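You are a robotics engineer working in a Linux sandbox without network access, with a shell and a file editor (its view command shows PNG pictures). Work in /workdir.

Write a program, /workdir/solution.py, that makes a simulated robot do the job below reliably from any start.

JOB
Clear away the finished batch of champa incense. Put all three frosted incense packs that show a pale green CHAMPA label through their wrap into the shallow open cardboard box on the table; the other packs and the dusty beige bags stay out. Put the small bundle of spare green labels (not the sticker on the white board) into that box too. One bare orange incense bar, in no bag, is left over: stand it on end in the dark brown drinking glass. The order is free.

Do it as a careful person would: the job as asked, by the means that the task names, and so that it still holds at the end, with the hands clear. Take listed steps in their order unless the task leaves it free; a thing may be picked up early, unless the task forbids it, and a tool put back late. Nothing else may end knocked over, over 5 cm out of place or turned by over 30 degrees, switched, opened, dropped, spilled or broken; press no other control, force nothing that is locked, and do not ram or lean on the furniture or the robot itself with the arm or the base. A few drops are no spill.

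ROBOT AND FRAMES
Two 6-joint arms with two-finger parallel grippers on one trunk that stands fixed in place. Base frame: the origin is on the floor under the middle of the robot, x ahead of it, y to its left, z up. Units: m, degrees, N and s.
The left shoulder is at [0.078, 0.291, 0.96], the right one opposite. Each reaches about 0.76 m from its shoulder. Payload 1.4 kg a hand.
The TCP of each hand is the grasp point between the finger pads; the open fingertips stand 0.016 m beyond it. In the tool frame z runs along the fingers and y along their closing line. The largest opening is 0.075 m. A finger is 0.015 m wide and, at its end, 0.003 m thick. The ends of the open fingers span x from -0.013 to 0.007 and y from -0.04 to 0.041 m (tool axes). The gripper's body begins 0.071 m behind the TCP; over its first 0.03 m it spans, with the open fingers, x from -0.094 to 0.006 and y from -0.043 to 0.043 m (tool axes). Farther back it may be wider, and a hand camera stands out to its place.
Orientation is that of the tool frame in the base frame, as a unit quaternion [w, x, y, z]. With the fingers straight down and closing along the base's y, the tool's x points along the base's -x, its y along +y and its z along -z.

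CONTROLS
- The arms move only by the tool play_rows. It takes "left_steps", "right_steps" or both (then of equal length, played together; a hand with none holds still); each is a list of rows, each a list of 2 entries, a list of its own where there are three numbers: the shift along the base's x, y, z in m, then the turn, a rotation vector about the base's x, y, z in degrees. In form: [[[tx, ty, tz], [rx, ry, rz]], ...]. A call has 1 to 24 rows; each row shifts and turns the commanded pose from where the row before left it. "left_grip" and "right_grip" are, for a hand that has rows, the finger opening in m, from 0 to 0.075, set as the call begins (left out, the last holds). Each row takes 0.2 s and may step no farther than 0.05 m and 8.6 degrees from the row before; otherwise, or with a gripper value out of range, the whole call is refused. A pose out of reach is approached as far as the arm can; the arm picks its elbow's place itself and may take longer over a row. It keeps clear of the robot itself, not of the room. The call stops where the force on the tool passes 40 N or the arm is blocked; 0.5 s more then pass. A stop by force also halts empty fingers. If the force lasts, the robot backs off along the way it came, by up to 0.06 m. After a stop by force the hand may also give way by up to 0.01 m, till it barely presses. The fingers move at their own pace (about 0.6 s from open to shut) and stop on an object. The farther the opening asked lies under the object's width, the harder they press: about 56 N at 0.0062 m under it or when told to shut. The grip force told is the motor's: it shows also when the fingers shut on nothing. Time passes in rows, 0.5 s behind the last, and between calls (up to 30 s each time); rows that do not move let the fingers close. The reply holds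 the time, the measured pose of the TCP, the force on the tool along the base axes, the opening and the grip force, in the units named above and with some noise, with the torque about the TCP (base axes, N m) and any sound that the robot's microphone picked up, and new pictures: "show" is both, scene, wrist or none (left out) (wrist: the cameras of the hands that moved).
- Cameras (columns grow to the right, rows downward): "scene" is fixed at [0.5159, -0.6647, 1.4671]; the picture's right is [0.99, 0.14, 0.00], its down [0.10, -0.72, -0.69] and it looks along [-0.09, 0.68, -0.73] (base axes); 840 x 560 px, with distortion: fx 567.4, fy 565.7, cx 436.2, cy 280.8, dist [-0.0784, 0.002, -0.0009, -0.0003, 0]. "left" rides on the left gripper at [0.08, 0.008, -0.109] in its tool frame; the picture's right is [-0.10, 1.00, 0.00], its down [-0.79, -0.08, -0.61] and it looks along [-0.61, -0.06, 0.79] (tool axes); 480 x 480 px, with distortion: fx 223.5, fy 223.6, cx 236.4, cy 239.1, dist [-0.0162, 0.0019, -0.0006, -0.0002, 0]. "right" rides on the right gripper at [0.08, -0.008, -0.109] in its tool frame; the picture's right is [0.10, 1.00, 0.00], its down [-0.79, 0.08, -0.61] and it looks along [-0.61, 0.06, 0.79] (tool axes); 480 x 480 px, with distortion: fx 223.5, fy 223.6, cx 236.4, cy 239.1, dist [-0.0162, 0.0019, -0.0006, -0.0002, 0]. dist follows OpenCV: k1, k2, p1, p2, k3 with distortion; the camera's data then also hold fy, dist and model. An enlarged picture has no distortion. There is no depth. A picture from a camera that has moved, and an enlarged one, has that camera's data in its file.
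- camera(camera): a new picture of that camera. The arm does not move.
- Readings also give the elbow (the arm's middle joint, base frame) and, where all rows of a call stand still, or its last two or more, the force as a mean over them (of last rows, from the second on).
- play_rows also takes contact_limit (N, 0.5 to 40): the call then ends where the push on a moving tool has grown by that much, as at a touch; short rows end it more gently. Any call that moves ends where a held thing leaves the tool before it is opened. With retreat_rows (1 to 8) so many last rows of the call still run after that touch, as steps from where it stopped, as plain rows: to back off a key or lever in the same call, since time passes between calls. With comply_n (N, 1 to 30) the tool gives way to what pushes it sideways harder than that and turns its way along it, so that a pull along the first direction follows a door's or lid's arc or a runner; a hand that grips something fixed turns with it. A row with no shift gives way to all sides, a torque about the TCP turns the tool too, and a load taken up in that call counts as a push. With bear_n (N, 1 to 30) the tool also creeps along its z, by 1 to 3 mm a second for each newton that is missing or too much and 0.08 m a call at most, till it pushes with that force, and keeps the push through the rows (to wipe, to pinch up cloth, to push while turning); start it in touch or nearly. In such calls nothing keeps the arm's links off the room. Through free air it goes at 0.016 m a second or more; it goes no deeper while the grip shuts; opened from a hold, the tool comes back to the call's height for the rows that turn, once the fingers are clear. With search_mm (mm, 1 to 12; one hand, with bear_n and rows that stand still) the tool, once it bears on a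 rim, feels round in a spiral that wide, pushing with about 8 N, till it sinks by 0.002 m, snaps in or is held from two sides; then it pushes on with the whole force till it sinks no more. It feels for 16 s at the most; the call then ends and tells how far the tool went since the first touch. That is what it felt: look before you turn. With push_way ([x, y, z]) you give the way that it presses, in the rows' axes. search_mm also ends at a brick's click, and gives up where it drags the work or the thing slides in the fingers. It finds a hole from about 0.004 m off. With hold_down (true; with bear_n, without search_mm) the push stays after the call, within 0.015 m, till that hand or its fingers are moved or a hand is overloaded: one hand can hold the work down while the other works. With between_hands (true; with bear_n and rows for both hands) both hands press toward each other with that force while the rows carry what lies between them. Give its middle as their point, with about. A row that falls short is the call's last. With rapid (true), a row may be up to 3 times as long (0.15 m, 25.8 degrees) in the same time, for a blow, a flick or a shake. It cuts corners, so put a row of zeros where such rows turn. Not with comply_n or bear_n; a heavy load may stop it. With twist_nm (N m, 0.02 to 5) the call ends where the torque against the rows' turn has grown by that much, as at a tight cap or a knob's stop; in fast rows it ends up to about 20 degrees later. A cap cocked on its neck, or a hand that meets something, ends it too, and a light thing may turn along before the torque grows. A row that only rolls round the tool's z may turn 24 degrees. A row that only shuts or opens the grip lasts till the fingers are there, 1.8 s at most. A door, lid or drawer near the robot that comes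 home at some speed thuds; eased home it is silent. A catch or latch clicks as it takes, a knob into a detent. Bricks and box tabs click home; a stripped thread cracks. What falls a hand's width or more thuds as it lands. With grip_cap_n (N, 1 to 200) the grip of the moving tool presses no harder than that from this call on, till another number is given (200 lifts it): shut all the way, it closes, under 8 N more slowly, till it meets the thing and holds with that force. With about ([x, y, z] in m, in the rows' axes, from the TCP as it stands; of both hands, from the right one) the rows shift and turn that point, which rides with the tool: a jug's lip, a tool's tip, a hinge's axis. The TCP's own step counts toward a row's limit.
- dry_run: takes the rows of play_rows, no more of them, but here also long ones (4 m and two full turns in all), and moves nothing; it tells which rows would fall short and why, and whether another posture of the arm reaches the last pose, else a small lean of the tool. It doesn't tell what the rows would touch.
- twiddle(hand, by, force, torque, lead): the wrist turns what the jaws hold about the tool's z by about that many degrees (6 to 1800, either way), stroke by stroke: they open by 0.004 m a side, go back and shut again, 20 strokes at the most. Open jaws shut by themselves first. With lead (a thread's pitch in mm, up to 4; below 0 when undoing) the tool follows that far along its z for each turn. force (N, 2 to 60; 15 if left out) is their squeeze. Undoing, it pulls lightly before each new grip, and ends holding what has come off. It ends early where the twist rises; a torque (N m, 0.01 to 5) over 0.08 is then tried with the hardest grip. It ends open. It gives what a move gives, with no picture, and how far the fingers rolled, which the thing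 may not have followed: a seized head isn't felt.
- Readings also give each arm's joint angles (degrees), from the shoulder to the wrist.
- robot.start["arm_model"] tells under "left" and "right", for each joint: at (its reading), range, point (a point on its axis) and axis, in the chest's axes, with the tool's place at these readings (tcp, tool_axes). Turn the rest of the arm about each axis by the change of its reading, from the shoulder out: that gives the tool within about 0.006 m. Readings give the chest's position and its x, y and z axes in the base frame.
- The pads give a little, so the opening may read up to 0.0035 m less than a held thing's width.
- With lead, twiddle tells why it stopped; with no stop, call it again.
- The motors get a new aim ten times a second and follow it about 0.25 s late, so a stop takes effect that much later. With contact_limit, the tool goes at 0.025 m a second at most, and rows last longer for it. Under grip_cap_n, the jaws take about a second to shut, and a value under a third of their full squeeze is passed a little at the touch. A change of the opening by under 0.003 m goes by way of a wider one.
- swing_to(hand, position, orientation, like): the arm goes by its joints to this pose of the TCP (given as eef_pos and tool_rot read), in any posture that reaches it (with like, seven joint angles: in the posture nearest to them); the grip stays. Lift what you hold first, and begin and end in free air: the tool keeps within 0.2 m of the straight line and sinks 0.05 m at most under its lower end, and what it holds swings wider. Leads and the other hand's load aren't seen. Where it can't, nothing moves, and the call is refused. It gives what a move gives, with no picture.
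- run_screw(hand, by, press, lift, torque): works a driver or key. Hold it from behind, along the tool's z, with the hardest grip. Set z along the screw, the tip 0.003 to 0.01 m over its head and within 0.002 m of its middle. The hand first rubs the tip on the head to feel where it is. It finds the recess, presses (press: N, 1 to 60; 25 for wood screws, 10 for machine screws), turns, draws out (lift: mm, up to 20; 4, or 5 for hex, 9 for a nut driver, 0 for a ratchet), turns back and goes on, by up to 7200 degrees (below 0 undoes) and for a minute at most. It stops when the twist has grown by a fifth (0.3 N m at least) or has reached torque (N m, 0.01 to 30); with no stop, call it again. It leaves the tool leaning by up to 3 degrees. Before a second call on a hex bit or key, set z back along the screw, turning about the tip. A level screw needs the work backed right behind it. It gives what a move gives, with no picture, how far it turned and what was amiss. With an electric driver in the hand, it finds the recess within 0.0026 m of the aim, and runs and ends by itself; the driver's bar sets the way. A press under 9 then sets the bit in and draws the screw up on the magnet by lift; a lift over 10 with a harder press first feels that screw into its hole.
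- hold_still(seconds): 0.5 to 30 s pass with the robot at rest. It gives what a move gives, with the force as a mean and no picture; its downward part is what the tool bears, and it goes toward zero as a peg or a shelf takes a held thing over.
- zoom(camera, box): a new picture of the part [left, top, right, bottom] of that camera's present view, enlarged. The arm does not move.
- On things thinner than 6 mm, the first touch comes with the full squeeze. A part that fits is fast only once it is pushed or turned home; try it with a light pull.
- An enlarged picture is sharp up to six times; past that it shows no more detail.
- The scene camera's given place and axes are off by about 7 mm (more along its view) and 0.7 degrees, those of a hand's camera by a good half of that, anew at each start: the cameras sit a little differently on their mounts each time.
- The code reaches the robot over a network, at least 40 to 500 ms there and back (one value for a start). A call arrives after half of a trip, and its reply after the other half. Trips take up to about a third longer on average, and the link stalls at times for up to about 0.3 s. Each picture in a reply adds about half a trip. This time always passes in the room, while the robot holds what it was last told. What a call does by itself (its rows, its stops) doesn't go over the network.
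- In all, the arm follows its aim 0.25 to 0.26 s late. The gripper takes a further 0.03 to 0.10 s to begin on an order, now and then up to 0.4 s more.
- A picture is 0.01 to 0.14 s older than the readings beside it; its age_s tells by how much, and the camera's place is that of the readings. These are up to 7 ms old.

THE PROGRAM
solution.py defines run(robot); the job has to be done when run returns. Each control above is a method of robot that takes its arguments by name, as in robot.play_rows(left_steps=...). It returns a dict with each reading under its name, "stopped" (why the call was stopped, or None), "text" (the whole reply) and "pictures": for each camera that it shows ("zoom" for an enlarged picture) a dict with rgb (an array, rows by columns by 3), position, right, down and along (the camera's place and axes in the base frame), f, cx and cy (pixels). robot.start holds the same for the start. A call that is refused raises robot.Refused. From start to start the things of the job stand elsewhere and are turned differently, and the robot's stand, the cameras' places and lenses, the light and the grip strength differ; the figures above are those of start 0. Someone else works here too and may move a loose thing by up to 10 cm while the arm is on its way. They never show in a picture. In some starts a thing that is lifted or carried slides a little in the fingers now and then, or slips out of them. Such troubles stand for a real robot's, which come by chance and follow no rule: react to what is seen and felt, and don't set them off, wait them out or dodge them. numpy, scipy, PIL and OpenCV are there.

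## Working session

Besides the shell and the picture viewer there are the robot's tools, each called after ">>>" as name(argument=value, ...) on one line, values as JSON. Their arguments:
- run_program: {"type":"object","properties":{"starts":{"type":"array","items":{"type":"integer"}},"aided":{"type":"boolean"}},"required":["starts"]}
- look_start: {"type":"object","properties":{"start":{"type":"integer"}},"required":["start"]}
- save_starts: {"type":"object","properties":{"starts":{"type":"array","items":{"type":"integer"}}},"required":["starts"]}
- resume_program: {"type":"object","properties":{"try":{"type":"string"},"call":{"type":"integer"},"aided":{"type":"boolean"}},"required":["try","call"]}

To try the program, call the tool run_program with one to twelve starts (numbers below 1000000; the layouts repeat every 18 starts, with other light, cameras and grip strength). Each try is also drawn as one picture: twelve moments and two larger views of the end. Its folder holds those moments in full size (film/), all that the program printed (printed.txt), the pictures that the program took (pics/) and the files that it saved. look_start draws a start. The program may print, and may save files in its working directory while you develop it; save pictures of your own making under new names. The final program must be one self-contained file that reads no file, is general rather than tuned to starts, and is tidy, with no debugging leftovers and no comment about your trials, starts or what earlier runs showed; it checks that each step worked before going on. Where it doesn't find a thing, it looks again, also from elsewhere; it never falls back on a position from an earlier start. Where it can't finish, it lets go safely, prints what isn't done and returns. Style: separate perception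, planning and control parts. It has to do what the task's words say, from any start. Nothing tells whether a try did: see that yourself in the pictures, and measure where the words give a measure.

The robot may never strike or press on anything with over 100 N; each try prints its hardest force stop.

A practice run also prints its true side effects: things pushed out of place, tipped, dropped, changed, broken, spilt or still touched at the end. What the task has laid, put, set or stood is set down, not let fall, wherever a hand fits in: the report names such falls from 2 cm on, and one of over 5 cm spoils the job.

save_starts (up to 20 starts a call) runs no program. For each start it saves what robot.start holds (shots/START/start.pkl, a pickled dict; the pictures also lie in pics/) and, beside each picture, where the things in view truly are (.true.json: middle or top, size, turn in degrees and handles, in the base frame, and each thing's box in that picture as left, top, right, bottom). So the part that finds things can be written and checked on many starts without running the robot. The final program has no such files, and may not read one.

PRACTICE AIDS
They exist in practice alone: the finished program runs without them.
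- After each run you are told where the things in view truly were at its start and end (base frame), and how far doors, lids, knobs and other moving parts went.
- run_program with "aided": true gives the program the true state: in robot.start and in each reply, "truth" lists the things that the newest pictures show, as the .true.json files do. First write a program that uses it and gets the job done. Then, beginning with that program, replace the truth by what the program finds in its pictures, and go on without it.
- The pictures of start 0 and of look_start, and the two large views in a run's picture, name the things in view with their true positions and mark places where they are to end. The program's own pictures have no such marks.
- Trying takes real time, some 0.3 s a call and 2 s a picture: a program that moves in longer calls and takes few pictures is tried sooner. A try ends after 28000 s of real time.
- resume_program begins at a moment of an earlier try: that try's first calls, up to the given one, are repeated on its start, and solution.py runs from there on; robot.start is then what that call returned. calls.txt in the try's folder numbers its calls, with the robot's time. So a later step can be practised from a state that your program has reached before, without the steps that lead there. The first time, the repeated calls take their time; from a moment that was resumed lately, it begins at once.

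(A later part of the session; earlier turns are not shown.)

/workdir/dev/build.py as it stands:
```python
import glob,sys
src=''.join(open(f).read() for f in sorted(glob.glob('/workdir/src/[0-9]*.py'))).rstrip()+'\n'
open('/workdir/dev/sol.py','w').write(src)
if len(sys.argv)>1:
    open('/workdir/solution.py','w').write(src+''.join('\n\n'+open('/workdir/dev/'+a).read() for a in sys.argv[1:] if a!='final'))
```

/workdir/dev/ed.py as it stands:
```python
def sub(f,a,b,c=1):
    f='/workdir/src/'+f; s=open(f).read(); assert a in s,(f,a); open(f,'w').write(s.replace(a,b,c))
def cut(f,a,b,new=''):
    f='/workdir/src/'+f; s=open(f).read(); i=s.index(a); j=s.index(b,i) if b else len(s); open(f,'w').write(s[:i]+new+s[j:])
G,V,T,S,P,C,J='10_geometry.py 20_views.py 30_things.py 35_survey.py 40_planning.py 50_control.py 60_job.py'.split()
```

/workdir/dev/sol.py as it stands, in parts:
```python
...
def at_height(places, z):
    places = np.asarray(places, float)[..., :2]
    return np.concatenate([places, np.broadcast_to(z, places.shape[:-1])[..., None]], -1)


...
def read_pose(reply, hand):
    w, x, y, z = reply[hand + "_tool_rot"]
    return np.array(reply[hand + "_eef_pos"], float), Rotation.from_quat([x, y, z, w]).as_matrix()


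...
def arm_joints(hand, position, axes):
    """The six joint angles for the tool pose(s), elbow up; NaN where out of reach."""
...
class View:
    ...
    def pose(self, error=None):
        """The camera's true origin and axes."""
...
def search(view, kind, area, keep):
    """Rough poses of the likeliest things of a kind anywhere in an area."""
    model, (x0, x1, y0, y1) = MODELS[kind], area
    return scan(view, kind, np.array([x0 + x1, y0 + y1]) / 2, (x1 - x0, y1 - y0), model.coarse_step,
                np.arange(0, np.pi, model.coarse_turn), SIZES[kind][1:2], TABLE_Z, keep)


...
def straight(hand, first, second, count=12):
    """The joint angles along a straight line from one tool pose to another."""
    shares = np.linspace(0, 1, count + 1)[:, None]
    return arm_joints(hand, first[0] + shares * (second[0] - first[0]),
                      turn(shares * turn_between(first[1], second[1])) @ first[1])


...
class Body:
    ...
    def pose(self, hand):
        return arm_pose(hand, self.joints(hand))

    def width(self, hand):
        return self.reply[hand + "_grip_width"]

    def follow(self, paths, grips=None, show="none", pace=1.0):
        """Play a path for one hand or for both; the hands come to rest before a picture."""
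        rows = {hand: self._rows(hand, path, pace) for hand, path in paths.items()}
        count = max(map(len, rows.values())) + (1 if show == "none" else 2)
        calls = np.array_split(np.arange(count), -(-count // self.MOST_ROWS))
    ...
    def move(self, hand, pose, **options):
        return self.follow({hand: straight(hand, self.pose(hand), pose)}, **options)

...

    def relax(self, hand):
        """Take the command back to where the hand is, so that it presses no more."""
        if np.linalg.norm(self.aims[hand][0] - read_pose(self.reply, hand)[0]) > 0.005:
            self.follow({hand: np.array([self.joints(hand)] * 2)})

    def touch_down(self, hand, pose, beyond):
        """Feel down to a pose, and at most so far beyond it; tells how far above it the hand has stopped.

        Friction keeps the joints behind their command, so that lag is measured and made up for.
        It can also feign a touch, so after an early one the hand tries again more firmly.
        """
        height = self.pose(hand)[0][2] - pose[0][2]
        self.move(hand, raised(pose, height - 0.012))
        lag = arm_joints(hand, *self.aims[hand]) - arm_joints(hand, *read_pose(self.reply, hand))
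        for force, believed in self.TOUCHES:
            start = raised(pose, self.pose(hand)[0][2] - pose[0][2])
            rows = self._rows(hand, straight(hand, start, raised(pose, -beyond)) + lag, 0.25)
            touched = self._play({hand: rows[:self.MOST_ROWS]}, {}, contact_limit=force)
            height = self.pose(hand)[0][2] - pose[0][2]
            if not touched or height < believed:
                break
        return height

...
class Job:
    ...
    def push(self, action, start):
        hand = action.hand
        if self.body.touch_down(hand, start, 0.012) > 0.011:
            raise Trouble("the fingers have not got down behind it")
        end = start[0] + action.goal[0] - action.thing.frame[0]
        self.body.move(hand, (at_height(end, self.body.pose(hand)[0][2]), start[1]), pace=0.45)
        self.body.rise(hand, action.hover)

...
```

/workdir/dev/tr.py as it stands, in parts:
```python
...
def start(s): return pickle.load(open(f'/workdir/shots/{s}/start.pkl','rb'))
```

```bash
cd /workdir/dev; cat > t51.py <<'E'
import glob,re
for f in sorted(glob.glob('../runs/0[01]*/trace.txt')):
    L=open(f).read().split('\n')
    for i,l in enumerate(L):
        if '==== push' in l:
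            for j in range(i+1,min(i+16,len(L))):
                if L[j].startswith('next_action'): break
                if L[j].startswith('touch_down'):
                    def p(s):
                        m=re.search(r'p \[(.*?)\] F \[(.*?)\]',s); return m and ([float(x) for x in m.group(1).split()],m.group(2))
                    a,b=p(L[j-1]),p(L[j+1])
                    if a and b: print(f.split('/')[2], l.split()[3], a[0], 'dz',b[0][2]-a[0][2], 'F',a[1],'|',b[1])
                    break
E
python t51.py | awk '{print}' | tail -70
```

```text
008_start36 pack [579.0, 178.0, 772.0] dz 0.0 F -1. -1. -0. | 5. 0. 2.
008_start39 pack [591.0, 188.0, 768.0] dz 0.0 F  0. -0.  4. |  4. -2.  0.
008_start49 pack [542.0, 132.0, 768.0] dz 0.0 F 0. 1. 3. |  6. -1.  1.
008_start50 pack [547.0, 191.0, 768.0] dz 0.0 F 3. 1. 4. |  6. -1.  1.
008_start53 pack [316.0, 165.0, 765.0] dz -1.0 F -1.  0. 12. | -12.   2.   8.
010_start54 pack [584.0, 178.0, 771.0] dz 1.0 F -2.  0.  5. |  4. -1.  0.
010_start55 pack [534.0, 137.0, 774.0] dz -6.0 F  0. -0.  2. |  4. -1. -0.
010_start60 pack [536.0, 144.0, 767.0] dz -2.0 F -2.  1.  0. |  4. -1. -1.
010_start63 pack [525.0, 185.0, 767.0] dz -1.0 F 1. 0. 0. | 5. 0. 0.
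012_start66 pack [596.0, 135.0, 770.0] dz 4.0 F -3.  1.  4. |  4. -2. -1.
012_start67 pack [544.0, 142.0, 767.0] dz 0.0 F  3. -1.  6. |  4. -0.  0.
012_start68 pack [542.0, 188.0, 767.0] dz 0.0 F 2. 1. 5. |  4. -0.  0.
012_start69 pack [605.0, 137.0, 773.0] dz 0.0 F  1. -1.  4. |  4. -0. -1.
012_start69 pack [585.0, 186.0, 771.0] dz 1.0 F -4.  2.  4. |  5. -1. -0.
012_start70 pack [546.0, 188.0, 770.0] dz -2.0 F 3. 0. 6. |  4. -1. -0.
012_start71 pack [546.0, 139.0, 770.0] dz 0.0 F -4.  2.  3. |  5. -1. -0.
012_start72 pack [580.0, 185.0, 772.0] dz 0.0 F -7.  2.  1. |  4. -1.  0.
012_start73 pack [544.0, 134.0, 769.0] dz 1.0 F -4.  1.  4. |  5. -0. -0.
012_start74 pack [532.0, 232.0, 765.0] dz 0.0 F -2.  0. -0. |  4.  0. -0.
012_start76 pack [502.0, 187.0, 766.0] dz 0.0 F 2. 1. 7. |  4.  0. -0.
012_start77 pack [594.0, 137.0, 771.0] dz 0.0 F -5.  1.  5. |  4. -0. -2.
012_start79 pack [543.0, 140.0, 766.0] dz 1.0 F -1.  1.  5. |  5. -1. -1.
012_start79 pack [307.0, 256.0, 766.0] dz 1.0 F  0. -1.  1. | -4.  2.  2.
013_start80 pack [593.0, 190.0, 761.0] dz 7.0 F 3. 0. 7. |  4. -1. -1.
013_start81 pack [531.0, 178.0, 766.0] dz 0.0 F 0. 1. 5. |  3. -0. -2.
013_start82 pack [500.0, 190.0, 766.0] dz 1.0 F 1. 0. 6. |  6. -1.  1.
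013_start83 pack [543.0, 196.0, 768.0] dz 0.0 F 0. 0. 4. |  3. -2.  1.
013_start84 pack [598.0, 134.0, 770.0] dz 0.0 F 3. 0. 5. |  5. -1. -2.
013_start85 pack [546.0, 132.0, 768.0] dz 0.0 F  4. -1.  5. |  3. -1. -1.
013_start86 pack [548.0, 189.0, 767.0] dz 3.0 F  2. -2.  7. |  4. -0. -2.
013_start87 pack [603.0, 137.0, 772.0] dz 1.0 F  5. -0.  5. |  5. -0. -2.
013_start88 pack [556.0, 198.0, 769.0] dz -1.0 F  5. -1.  6. |  8. -2. -1.
013_start89 pack [547.0, 130.0, 769.0] dz 0.0 F  1. -0.  0. |  5. -1.  0.
013_start90 pack [585.0, 180.0, 771.0] dz 2.0 F 2. 0. 4. |  4. -1. -2.
013_start91 pack [546.0, 136.0, 769.0] dz 0.0 F -3.  2.  4. |  5. -2. -2.
014_start100 pack [495.0, 185.0, 766.0] dz 0.0 F  2. -0.  1. |  5. -1.  1.
014_start101 pack [547.0, 185.0, 767.0] dz 1.0 F -9.  2.  7. | 5. 1. 0.
014_start102 pack [370.0, 160.0, 766.0] dz 6.0 F -2.  2.  7. | -2. -0. -1.
014_start103 pack [540.0, 141.0, 768.0] dz 0.0 F -4.  2.  5. |  4. -0. -1.
014_start92 pack [529.0, 227.0, 766.0] dz -1.0 F 0. 1. 5. |  5.  0. -0.
014_start93 pack [605.0, 182.0, 768.0] dz 0.0 F -0. -1.  6. |  4. -0. -1.
014_start94 pack [494.0, 182.0, 767.0] dz 0.0 F  6. -2.  3. |  4. -1. -1.
014_start95 pack [594.0, 134.0, 772.0] dz -1.0 F 2. 0. 1. |  6. -1.  1.
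014_start96 pack [540.0, 138.0, 765.0] dz 0.0 F -1.  0.  6. |  4. -1.  0.
014_start97 pack [548.0, 133.0, 766.0] dz 1.0 F -1.  1.  6. |  2. -1. -1.
014_start98 pack [590.0, 194.0, 762.0] dz -1.0 F  1. -1.  1. |  5. -1. -2.
014_start99 pack [524.0, 184.0, 766.0] dz -1.0 F 1. 0. 5. | 4. 0. 0.
017_start116 pack [590.0, 194.0, 761.0] dz 0.0 F -4.  2.  7. |  4. -0. -2.
017_start119 pack [544.0, 188.0, 768.0] dz 0.0 F -0.  1.  6. |  6. -1. -0.
017_start119 bundle [696.0, 211.0, 772.0] dz 5.0 F -3.  0.  3. |  5. -2. -0.
017_start126 pack [579.0, 174.0, 771.0] dz 1.0 F  3. -0.  5. |  5. -1. -0.
017_start129 pack [587.0, 186.0, 768.0] dz 0.0 F -4.  1.  4. |  4. -0. -2.
017_start129 bundle [686.0, 174.0, 768.0] dz 4.0 F -10.   2.   5. |  7. -2. -1.
017_start131 pack [598.0, 143.0, 771.0] dz 1.0 F 1. 0. 6. |  5. -1. -1.
017_start131 bundle [722.0, 162.0, 777.0] dz 2.0 F -1.  1.  4. |  6. -1. -0.
017_start133 pack [544.0, 136.0, 766.0] dz 3.0 F 0. 1. 6. |  4. -0. -1.
017_start133 bundle [666.0, 148.0, 767.0] dz 7.0 F  7. -2. -2. |  6. -2. -1.
017_start149 pack [605.0, 134.0, 771.0] dz 1.0 F  3. -1.  8. |  4. -0. -2.
017_start149 bundle [745.0, 170.0, 776.0] dz 1.0 F -5.  0.  6. | 12. -4. -0.
017_start149 bundle [741.0, 168.0, 775.0] dz 13.0 F  8. -2.  4. | 11. -3. -1.
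017_start149 bundle [725.0, 146.0, 776.0] dz 0.0 F  3. -2. -0. |  6. -2. -1.
017_start151 pack [539.0, 145.0, 766.0] dz 1.0 F -4.  2.  5. |  4. -1. -1.
017_start151 bundle [670.0, 148.0, 765.0] dz 8.0 F -5.  2.  4. |  5. -1. -1.
```

```bash
cd /workdir/dev; cat > e90.py <<'E'
from ed import *
sub(C, '''    def width(self, hand):
        return self.reply[hand + "_grip_width"]
''', '''    def width(self, hand):
        return self.reply[hand + "_grip_width"]

    def lag(self, hand):
        """How far friction and weight keep the joints behind their command."""
        return arm_joints(hand, *self.aims[hand]) - arm_joints(hand, *read_pose(self.reply, hand))
''')
sub(C, '''    def relax(self, hand):''', '''    def slide(self, hand, pose):
        """Go slowly straight to a pose; the lag that shows on the first stretch is made up for on the rest."""
        path = straight(hand, self.pose(hand), pose)
        self.follow({hand: path[:4]}, pace=0.45)
        self.follow({hand: path[3:] + self.lag(hand)}, pace=0.45)

    def relax(self, hand):''')
sub(C, '''        Friction keeps the joints behind their command, so that lag is measured and made up for.
        It can also feign a touch, so after an early one the hand tries again more firmly.
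''', '''        The joints' lag is measured on the first stretch and made up for.  Their friction can also
        feign a touch, so after an early one the hand tries again more firmly.
''')
sub(C, '''        lag = arm_joints(hand, *self.aims[hand]) - arm_joints(hand, *read_pose(self.reply, hand))
        for force''', '''        lag = self.lag(hand)
        for force''')
sub(J, '''self.body.move(hand, (at_height(end, self.body.pose(hand)[0][2]), start[1]), pace=0.45)''', '''self.body.slide(hand, (at_height(end, self.body.pose(hand)[0][2]), start[1]))''')
E
python e90.py; grep -n "\.move(" ../src/*.py; python build.py log.py; python fake.py 22 25 2>&1 | tail -8
```

```text
../src/50_control.py:80:        self.move(hand, raised(pose, height - 0.012))
../src/60_job.py:151:        reply = self.body.move(hand, raised(pose, self.LAST_LOOK), show="both")
../src/60_job.py:231:                view = self.eyes.view(self.body.move(hand, raised(corrected, above), show="scene"), "scene")
Another try is needed: the push has not moved it.
```

>>> run_program(starts=[167,169,147,137,152,144])

```text
start 167: the program ran to its end; ended at 418 s after 146 calls; force stops 0; side effects: none; picture: runs/018_start167/film.png
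truly, at the start (base frame, m): incense bar middle [0.47, 0.02, 0.755], turned -90.0 degrees; tumbler top [0.656, -0.073, 0.754], turned -81.0 degrees; incense pack middle [0.478, 0.115, 0.757], turned -96.0 degrees; order box top [0.47, -0.169, 0.754], turned 9.0 degrees; incense pack middle [0.486, 0.151, 0.758], turned -97.0 degrees; bundle of champa labels middle [0.691, 0.136, 0.755], turned -24.0 degrees; incense pack middle [0.472, 0.192, 0.757], turned -97.0 degrees; tape strip middle [0.3, -0.021, 0.75], turned -84.0 degrees; open order box middle [0.47, -0.169, 0.785], turned 9.0 degrees; incense pack middle [0.465, 0.263, 0.757], turned -107.0 degrees; incense pack middle [0.469, 0.302, 0.763], turned -106.0 degrees; incense pack middle [0.465, 0.342, 0.761], turned -106.0 degrees; label slip middle [0.529, 0.065, 0.751]; sealed bundle of cellophane bags middle [0.454, 0.421, 0.752]; new cellophane bag middle [0.449, 0.427, 0.755]; packing tape roll middle [0.437, -0.471, 0.774], turned -90.0 degrees
truly, at the end (base frame, m): incense bar middle [0.666, -0.073, 0.839], turned 42.0 degrees; incense pack middle [0.432, -0.162, 0.761], turned 7.0 degrees; order box top [0.47, -0.169, 0.754], turned 9.0 degrees; incense pack middle [0.518, -0.151, 0.762], turned 2.0 degrees; bundle of champa labels middle [0.442, -0.131, 0.774], turned -82.0 degrees; incense pack middle [0.482, -0.171, 0.769], turned -178.0 degrees; packing tape roll middle [0.437, -0.471, 0.774], turned -90.0 degrees; new cellophane bag middle [0.449, 0.427, 0.755]; sealed bundle of cellophane bags middle [0.454, 0.421, 0.752]; crumpled empty bag middle [0.448, 0.552, 0.762]; incense pack middle [0.465, 0.342, 0.761], turned -106.0 degrees; incense pack middle [0.469, 0.302, 0.763],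 turned -106.0 degrees; crumpled empty bag middle [0.509, 0.482, 0.757]; incense pack middle [0.465, 0.263, 0.757], turned -107.0 degrees; new cellophane bag middle [0.488, -0.675, 0.75]; open order box middle [0.47, -0.169, 0.785], turned 9.0 degrees

start 169: the program ran to its end; ended at 285 s after 101 calls; force stops 0; side effects: none; picture: runs/018_start169/film.png
truly, at the start (base frame, m): incense bar middle [0.304, 0.036, 0.755], turned 2.0 degrees; tumbler top [0.631, -0.11, 0.754], turned 118.0 degrees; incense pack middle [0.428, 0.115, 0.757], turned -96.0 degrees; order box top [0.392, -0.246, 0.754], turned 19.0 degrees; incense pack middle [0.436, 0.151, 0.758], turned -97.0 degrees; bundle of champa labels middle [0.613, 0.139, 0.755], turned 158.0 degrees; incense pack middle [0.422, 0.192, 0.757], turned -97.0 degrees; tape strip middle [0.25, 0.035, 0.75], turned -90.0 degrees; tape strip middle [0.25, -0.021, 0.75], turned -84.0 degrees; open order box middle [0.392, -0.246, 0.785], turned 19.0 degrees; label slip middle [0.479, 0.065, 0.751]; incense pack middle [0.415, 0.263, 0.757], turned -107.0 degrees; incense pack middle [0.419, 0.302, 0.763], turned -106.0 degrees; dark brown glass tumbler middle [0.631, -0.11, 0.813], turned 118.0 degrees; incense pack middle [0.415, 0.342, 0.761], turned -106.0 degrees; packing tape roll middle [0.387, -0.471, 0.774], turned -90.0 degrees
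truly, at the end (base frame, m): incense bar middle [0.639, -0.107, 0.839], turned -41.0 degrees; tumbler top [0.631, -0.11, 0.754], turned 118.0 degrees; incense pack middle [0.415, -0.218, 0.761], turned -161.0 degrees; order box top [0.395, -0.246, 0.754], turned 19.0 degrees; incense pack middle [0.374, -0.27, 0.762], turned 18.0 degrees; bundle of champa labels middle [0.348, -0.225, 0.776], turned 10.0 degrees; incense pack middle [0.404, -0.233, 0.774], turned -162.0 degrees; packing tape roll middle [0.387, -0.471, 0.774], turned -90.0 degrees; new cellophane bag middle [0.399, 0.427, 0.755]; sealed bundle of cellophane bags middle [0.404, 0.421, 0.752]; crumpled empty bag middle [0.398, 0.552, 0.762]; incense pack middle [0.415, 0.342, 0.761], turned -106.0 degrees; crumpled empty bag middle [0.459, 0.482, 0.757]; incense pack middle [0.419, 0.302, 0.763], turned -106.0 degrees; open order box middle [0.395, -0.246, 0.785], turned 19.0 degrees; incense pack middle [0.415, 0.263, 0.757], turned -107.0 degrees

start 147: the program ran to its end; ended at 462 s after 175 calls; force stops 0; side effects: none; picture: runs/018_start147/film.png
truly, at the start (base frame, m): incense bar middle [0.503, 0.063, 0.755], turned -85.0 degrees; tumbler top [0.686, -0.047, 0.754], turned 85.0 degrees; incense pack middle [0.478, 0.165, 0.757], turned -96.0 degrees; order box top [0.402, -0.206, 0.754], turned 89.0 degrees; incense pack middle [0.486, 0.201, 0.758], turned -97.0 degrees; bundle of champa labels middle [0.655, 0.187, 0.755], turned -20.0 degrees; incense pack middle [0.472, 0.242, 0.757], turned -97.0 degrees; open order box middle [0.402, -0.206, 0.785], turned 89.0 degrees; label slip middle [0.529, 0.115, 0.751]; incense pack middle [0.465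, 0.313, 0.757], turned -107.0 degrees; incense pack middle [0.469, 0.352, 0.763], turned -106.0 degrees; incense pack middle [0.465, 0.392, 0.761], turned -106.0 degrees; packing tape roll middle [0.437, -0.421, 0.774], turned -90.0 degrees
truly, at the end (base frame, m): incense bar middle [0.693, -0.038, 0.839], turned 82.0 degrees; tumbler top [0.686, -0.047, 0.754], turned 85.0 degrees; incense pack middle [0.414, -0.244, 0.761], turned 89.0 degrees; order box top [0.402, -0.206, 0.754], turned 89.0 degrees; incense pack middle [0.413, -0.238, 0.775], turned -89.0 degrees; bundle of champa labels middle [0.352, -0.237, 0.789], turned 168.0 degrees; incense pack middle [0.409, -0.181, 0.761], turned 89.0 degrees; packing tape roll middle [0.437, -0.421, 0.774], turned -90.0 degrees; new cellophane bag middle [0.449, 0.477, 0.755]; sealed bundle of cellophane bags middle [0.454, 0.471, 0.752]; incense pack middle [0.465, 0.392, 0.761], turned -106.0 degrees; incense pack middle [0.469, 0.352, 0.763], turned -106.0 degrees; crumpled empty bag middle [0.448, 0.602, 0.762]; incense pack middle [0.465, 0.313, 0.757], turned -107.0 degrees; open order box middle [0.402, -0.206, 0.785], turned 89.0 degrees; crumpled empty bag middle [0.509, 0.532, 0.757]
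Another try is needed: it has slipped from the fingers.

start 137: the program ran to its end; ended at 323 s after 119 calls; force stops 0; side effects: none; picture: runs/018_start137/film.png
truly, at the start (base frame, m): incense bar middle [0.381, 0.067, 0.755], turned -127.0 degrees; tumbler top [0.618, -0.021, 0.754], turned -12.0 degrees; incense pack middle [0.428, 0.165, 0.757], turned -96.0 degrees; order box top [0.356, -0.165, 0.754], turned -100.0 degrees; incense pack middle [0.436, 0.201, 0.758], turned -97.0 degrees; bundle of champa labels middle [0.657, 0.192, 0.755], turned 178.0 degrees; incense pack middle [0.422, 0.242, 0.757], turned -97.0 degrees; tape strip middle [0.25, 0.085, 0.75], turned -90.0 degrees; tape strip middle [0.25, 0.029, 0.75], turned -84.0 degrees; open order box middle [0.356, -0.165, 0.785], turned -100.0 degrees; label slip middle [0.479, 0.115, 0.751]; incense pack middle [0.415, 0.313, 0.757], turned -107.0 degrees; incense pack middle [0.419, 0.352, 0.763], turned -106.0 degrees; incense pack middle [0.415, 0.392, 0.761], turned -106.0 degrees; dark brown glass tumbler middle [0.618, -0.021, 0.813], turned -12.0 degrees; small steel bowl middle [0.61, 0.288, 0.77], turned -90.0 degrees
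truly, at the end (base frame, m): incense bar middle [0.625, -0.019, 0.839], turned 90.0 degrees; tumbler top [0.618, -0.021, 0.754], turned -12.0 degrees; incense pack middle [0.343, -0.134, 0.761], turned -101.0 degrees; order box top [0.356, -0.165, 0.754], turned -100.0 degrees; incense pack middle [0.351, -0.19, 0.762], turned -101.0 degrees; bundle of champa labels middle [0.358, -0.145, 0.786], turned 127.0 degrees; incense pack middle [0.347, -0.127, 0.774], turned -100.0 degrees; packing tape roll middle [0.387, -0.421, 0.774], turned -90.0 degrees; new cellophane bag middle [0.399, 0.477, 0.755]; sealed bundle of cellophane bags middle [0.404, 0.471, 0.752]; incense pack middle [0.415, 0.392, 0.761], turned -106.0 degrees; incense pack middle [0.419, 0.352, 0.763], turned -106.0 degrees; crumpled empty bag middle [0.398, 0.602, 0.762]; incense pack middle [0.415, 0.314, 0.757], turned -107.0 degrees; crumpled empty bag middle [0.459, 0.532, 0.757]; new cellophane bag middle [0.438, -0.625, 0.75]

start 152: the program ran to its end; ended at 285 s after 119 calls; force stops 0; side effects: none; picture: runs/018_start152/film.png
truly, at the start (base frame, m): incense bar middle [0.417, 0.062, 0.755], turned 122.0 degrees; tumbler top [0.638, 0.019, 0.754], turned -179.0 degrees; incense pack middle [0.478, 0.165, 0.757], turned -96.0 degrees; order box top [0.421, -0.167, 0.754], turned -109.0 degrees; incense pack middle [0.486, 0.202, 0.758], turned -97.0 degrees; bundle of champa labels middle [0.691, 0.198, 0.755], turned -100.0 degrees; incense pack middle [0.472, 0.242, 0.757], turned -97.0 degrees; tape strip middle [0.3, 0.085, 0.75], turned -90.0 degrees; open order box middle [0.421, -0.167, 0.785], turned -109.0 degrees; label slip middle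 [0.529, 0.115, 0.751]; incense pack middle [0.465, 0.313, 0.757], turned -107.0 degrees; incense pack middle [0.469, 0.352, 0.763], turned -106.0 degrees; incense pack middle [0.465, 0.392, 0.761], turned -106.0 degrees; dark brown glass tumbler middle [0.638, 0.019, 0.813], turned -179.0 degrees; packing tape roll middle [0.437, -0.421, 0.774], turned -90.0 degrees; sealed bundle of cellophane bags middle [0.454, 0.471, 0.752]
truly, at the end (base frame, m): incense bar middle [0.648, 0.011, 0.839], turned 92.0 degrees; tumbler top [0.638, 0.019, 0.754], turned -179.0 degrees; incense pack middle [0.416, -0.128, 0.761], turned -107.0 degrees; order box top [0.421, -0.169, 0.754], turned -109.0 degrees; incense pack middle [0.419, -0.223, 0.762], turned -105.0 degrees; bundle of champa labels middle [0.442, -0.167, 0.773], turned 179.0 degrees; incense pack middle [0.427, -0.185, 0.761], turned -105.0 degrees; packing tape roll middle [0.437, -0.421, 0.774], turned -90.0 degrees; incense pack middle [0.465, 0.392, 0.761], turned -106.0 degrees; incense pack middle [0.469, 0.352, 0.763], turned -106.0 degrees; incense pack middle [0.465, 0.313, 0.757], turned -107.0 degrees; open order box middle [0.421, -0.169, 0.785], turned -109.0 degrees; new cellophane bag middle [0.488, -0.625, 0.75]; mobile phone middle [0.575, -0.515, 0.754], turned -82.0 degrees; new cellophane bag middle [0.488, -0.705, 0.75]

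start 144: the program ran to its end; ended at 372 s after 148 calls; force stops 0; side effects: none; picture: runs/018_start144/film.png
truly, at the start (base frame, m): incense bar middle [0.47, 0.02, 0.755], turned -90.0 degrees; tumbler top [0.627, -0.043, 0.754], turned -157.0 degrees; incense pack middle [0.362, 0.083, 0.757], turned 84.0 degrees; order box top [0.414, -0.216, 0.754], turned -19.0 degrees; incense pack middle [0.486, 0.151, 0.758], turned -97.0 degrees; bundle of champa labels middle [0.686, 0.141, 0.755], turned 19.0 degrees; incense pack middle [0.472, 0.192, 0.757], turned -97.0 degrees; tape strip middle [0.3, -0.021, 0.75], turned -84.0 degrees; tape strip middle [0.3, 0.035, 0.75], turned -90.0 degrees; open order box middle [0.414, -0.216, 0.785], turned -19.0 degrees; incense pack middle [0.465, 0.263, 0.757], turned -107.0 degrees; incense pack middle [0.469, 0.302, 0.763], turned -106.0 degrees; label slip middle [0.529, 0.065, 0.751]; incense pack middle [0.465, 0.342, 0.761], turned -106.0 degrees; sealed bundle of cellophane bags middle [0.454, 0.421, 0.752]; new cellophane bag middle [0.449, 0.427, 0.755]
truly, at the end (base frame, m): incense bar middle [0.633, -0.04, 0.839], turned 93.0 degrees; tumbler top [0.627, -0.043, 0.754], turned -157.0 degrees; incense pack middle [0.44, -0.229, 0.761], turned 161.0 degrees; order box top [0.413, -0.215, 0.754], turned -19.0 degrees; incense pack middle [0.386, -0.207, 0.762], turned 161.0 degrees; bundle of champa labels middle [0.408, -0.216, 0.781], turned -25.0 degrees; incense pack middle [0.42, -0.227, 0.774], turned -19.0 degrees; packing tape roll middle [0.437, -0.471, 0.774], turned -90.0 degrees; new cellophane bag middle [0.449, 0.427, 0.755]; sealed bundle of cellophane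 bags middle [0.454, 0.421, 0.752]; crumpled empty bag middle [0.448, 0.552, 0.762]; open order box middle [0.413, -0.215, 0.785], turned -19.0 degrees; incense pack middle [0.465, 0.342, 0.761], turned -106.0 degrees; incense pack middle [0.469, 0.302, 0.763], turned -106.0 degrees; crumpled empty bag middle [0.509, 0.482, 0.757]; incense pack middle [0.465, 0.263, 0.757], turned -107.0 degrees
Another try is needed: it is not where it was seen.
```

```bash
cd /workdir/dev; cat > t51.py <<'E'
import glob,re
for f in sorted(glob.glob('../runs/018*/trace.txt')):
    L=open(f).read().split('\n')
    for i,l in enumerate(L):
        if '==== push' in l:
            for j in range(i+1,min(i+16,len(L))):
                if L[j].startswith('next_action'): break
                if L[j].startswith('touch_down'):
                    def p(s):
                        m=re.search(r'p \[(.*?)\] F \[(.*?)\]',s); return m and ([float(x) for x in m.group(1).split()],m.group(2))
                    a,b,c=p(L[j-1]),p(L[j+1]),p(L[j+2])
                    if a and b: print(f.split('/')[2], l.split()[3], a[0], 'dz',b[0][2]-a[0][2],c[0][2]-a[0][2], 'F',a[1],'|',b[1],'|',c[1])
                    break
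E
python t51.py; for s in 147 144 167; do grep -n "next_action\|note" ../runs/018_start$s/trace.txt | cut -c1-200; echo; done
```

```text
018_start137 pack [546.0, 192.0, 768.0] dz 1.0 0.0 F 1. 0. 5. |  7. -1.  0. |  5. -0. -0.
018_start137 bundle [689.0, 214.0, 771.0] dz 2.0 2.0 F -7.  1.  5. | 10. -1. -0. |  7. -1.  1.
018_start144 pack [574.0, 177.0, 771.0] dz 2.0 1.0 F -1. -0.  6. |  7. -2. -0. |  6. -0. -0.
018_start147 pack [585.0, 188.0, 768.0] dz 1.0 0.0 F -5.  1.  4. |  6. -1. -1. |  4. -1.  0.
018_start147 bundle [678.0, 180.0, 768.0] dz 4.0 9.0 F -1. -0.  4. |  9. -3. -2. |  6. -1. -0.
018_start152 pack [591.0, 192.0, 761.0] dz 0.0 0.0 F -4.  2.  8. |  6. -1. -1. |  7. -1. -3.
018_start167 pack [599.0, 130.0, 771.0] dz 2.0 0.0 F  5. -2.  7. | 11. -2. -1. |  6. -1. -1.
018_start167 bundle [722.0, 159.0, 777.0] dz 2.0 4.0 F -0. -1.  3. | 10. -1. -3. |  6. -1. -1.
018_start169 pack [544.0, 140.0, 766.0] dz 1.0 0.0 F  3. -2.  7. |  8. -1.  1. |  5. -1. -0.
018_start169 bundle [649.0, 126.0, 768.0] dz -1.0 3.0 F  2. -1.  1. |  6. -2. -1. |  5. -1. -1.
7:next_action ==== shift bar [501.  58.] 5 s0.87 left pitch 15 at [497.  57. 766.] open 46 to [413.  20. 766.] cost 3.1
30:next_action ==== put bar [414.  16.] -38 s0.88 right pitch -9 at [360.  59. 767.] open 46 to [674. -49. 908.] cost 1.8
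59:next_action ==== push pack [481. 200.] -6 s0.78 left pitch 20 at [585. 189. 766.] open 8 to [432. 205. 766.] cost 2.2
74:next_action ==== shift pack [475. 161.] -5 s0.94 left pitch 3 at [473. 162. 766.] open 72 to [411.  35. 766.] cost 1.4
96:next_action ==== put pack [418.  28.] -54 s0.96 right pitch 3 at [419.  26. 766.] open 72 to [ 402. -242.  770.] cost 0.2
121:next_action ==== shift pack [468. 238.] -7 s0.73 left pitch 3 at [465. 238. 766.] open 75 to [411.  35. 766.] cost 1.4
143:next_action ==== put pack [420.  29.] -54 s0.82 right pitch 3 at [421.  27. 766.] open 75 to [ 402. -181.  770.] cost 0.2
169:next_action ==== shift pack [330. 210.] -13 s0.93 left pitch 3 at [339. 208. 766.] open 72 to [418.  25. 766.] cost 2.4
180:note !!!! it has slipped from the fingers
186:next_action ==== shift pack [320. 189.] 160 s0.74 F left pitch -15 at [343. 181. 767.] open 72 to [432.  40. 767.] cost 3.2
210:next_action ==== put pack [422.  12.] 54 s0.93 right pitch 9 at [420.  10. 766.] open 69 to [ 401. -214.  784.] cost 1.1
234:next_action ==== push bundle [652. 183.] 75 s0.89 left pitch 40 at [679. 176. 765.] open 8 to [598. 198. 765.] cost 5.4
251:next_action ==== put bundle [587. 198.] 67 s0.90 left pitch 39 at [583. 192. 765.] open 69 to [ 343. -192.  797.] cost 2.3

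7:next_action ==== put pack [352.  79.] -5 s0.90 right pitch 3 at [349.  79. 766.] open 72 to [ 435. -230.  770.] cost 0.2
32:next_action ==== shift bar [459.  16.] 0 s0.89 left pitch 9 at [455.  16. 766.] open 46 to [409.  20. 766.] cost 3.0
54:next_action ==== put bar [411.  16.] -38 s0.87 right pitch -9 at [356.  59. 767.] open 46 to [605. -47. 908.] cost 1.8
81:next_action ==== push pack [464. 189.] -6 s0.81 left pitch 20 at [568. 177. 766.] open 8 to [454. 190. 766.] cost 2.6
96:next_action ==== shift pack [475. 148.] -6 s0.90 left pitch 3 at [473. 148. 766.] open 72 to [396.  55. 766.] cost 1.4
120:next_action ==== put pack [393.  48.] -62 s0.90 right pitch 3 at [394.  46. 766.] open 69 to [ 377. -210.  770.] cost 0.2
126:note !!!! it is not where it was seen
131:next_action ==== put pack [342.  78.] -65 s0.90 right pitch 3 at [348.  65. 766.] open 62 to [ 373. -221.  770.] cost 0.6
156:next_action ==== shift pack [356. 205.] -5 s0.72 left pitch 9 at [353. 206. 766.] open 75 to [409.  20. 766.] cost 2.4
178:next_action ==== put pack [409.  19.] -36 s0.78 right pitch 15 at [405.  21. 766.] open 75 to [ 405. -222.  784.] cost 1.2
203:next_action ==== put bundle [673. 138.] -71 s0.85 left pitch 42 at [659. 133. 765.] open 58 to [ 380. -204.  797.] cost 5.3

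7:next_action ==== shift bar [464.  19.] 0 s0.90 left pitch 21 at [401.  19. 766.] open 36 to [349. 225. 766.] cost 3.3
29:next_action ==== put bar [350. 164.] 89 s0.87 left pitch -9 at [351. 233. 767.] open 46 to [642. -63. 908.] cost 1.8
57:next_action ==== push pack [480. 150.] -6 s0.84 left pitch 25 at [591. 138. 766.] open 8 to [450. 153. 766.] cost 2.2
73:next_action ==== shift pack [474. 114.] -5 s0.92 left pitch 3 at [472. 114. 766.] open 72 to [432.  65. 766.] cost 1.7
96:next_action ==== put pack [434.  63.] 38 s0.93 right pitch 15 at [431.  60. 766.] open 72 to [ 434. -162.  770.] cost 0.4
120:next_action ==== shift pack [355. 164.] -6 s0.90 left pitch 3 at [353. 164. 766.] open 69 to [416.  71. 766.] cost 1.6
142:next_action ==== put pack [411.  75.] 40 s0.92 right pitch 15 at [408.  72. 766.] open 69 to [ 495. -152.  770.] cost 0.4
166:next_action ==== put pack [469. 192.] -5 s0.73 left pitch 39 at [449. 194. 765.] open 75 to [ 461. -134.  783.] cost 2.0
193:next_action ==== push bundle [681. 136.] 67 s0.44 left pitch 35 at [711. 163. 764.] open 8 to [645. 112. 764.] cost 9.6
210:next_action ==== put bundle [633.  88.] 75 s0.64 left pitch 36 at [626.  90. 765.] open 75 to [ 425. -106.  797.] cost 1.8
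```

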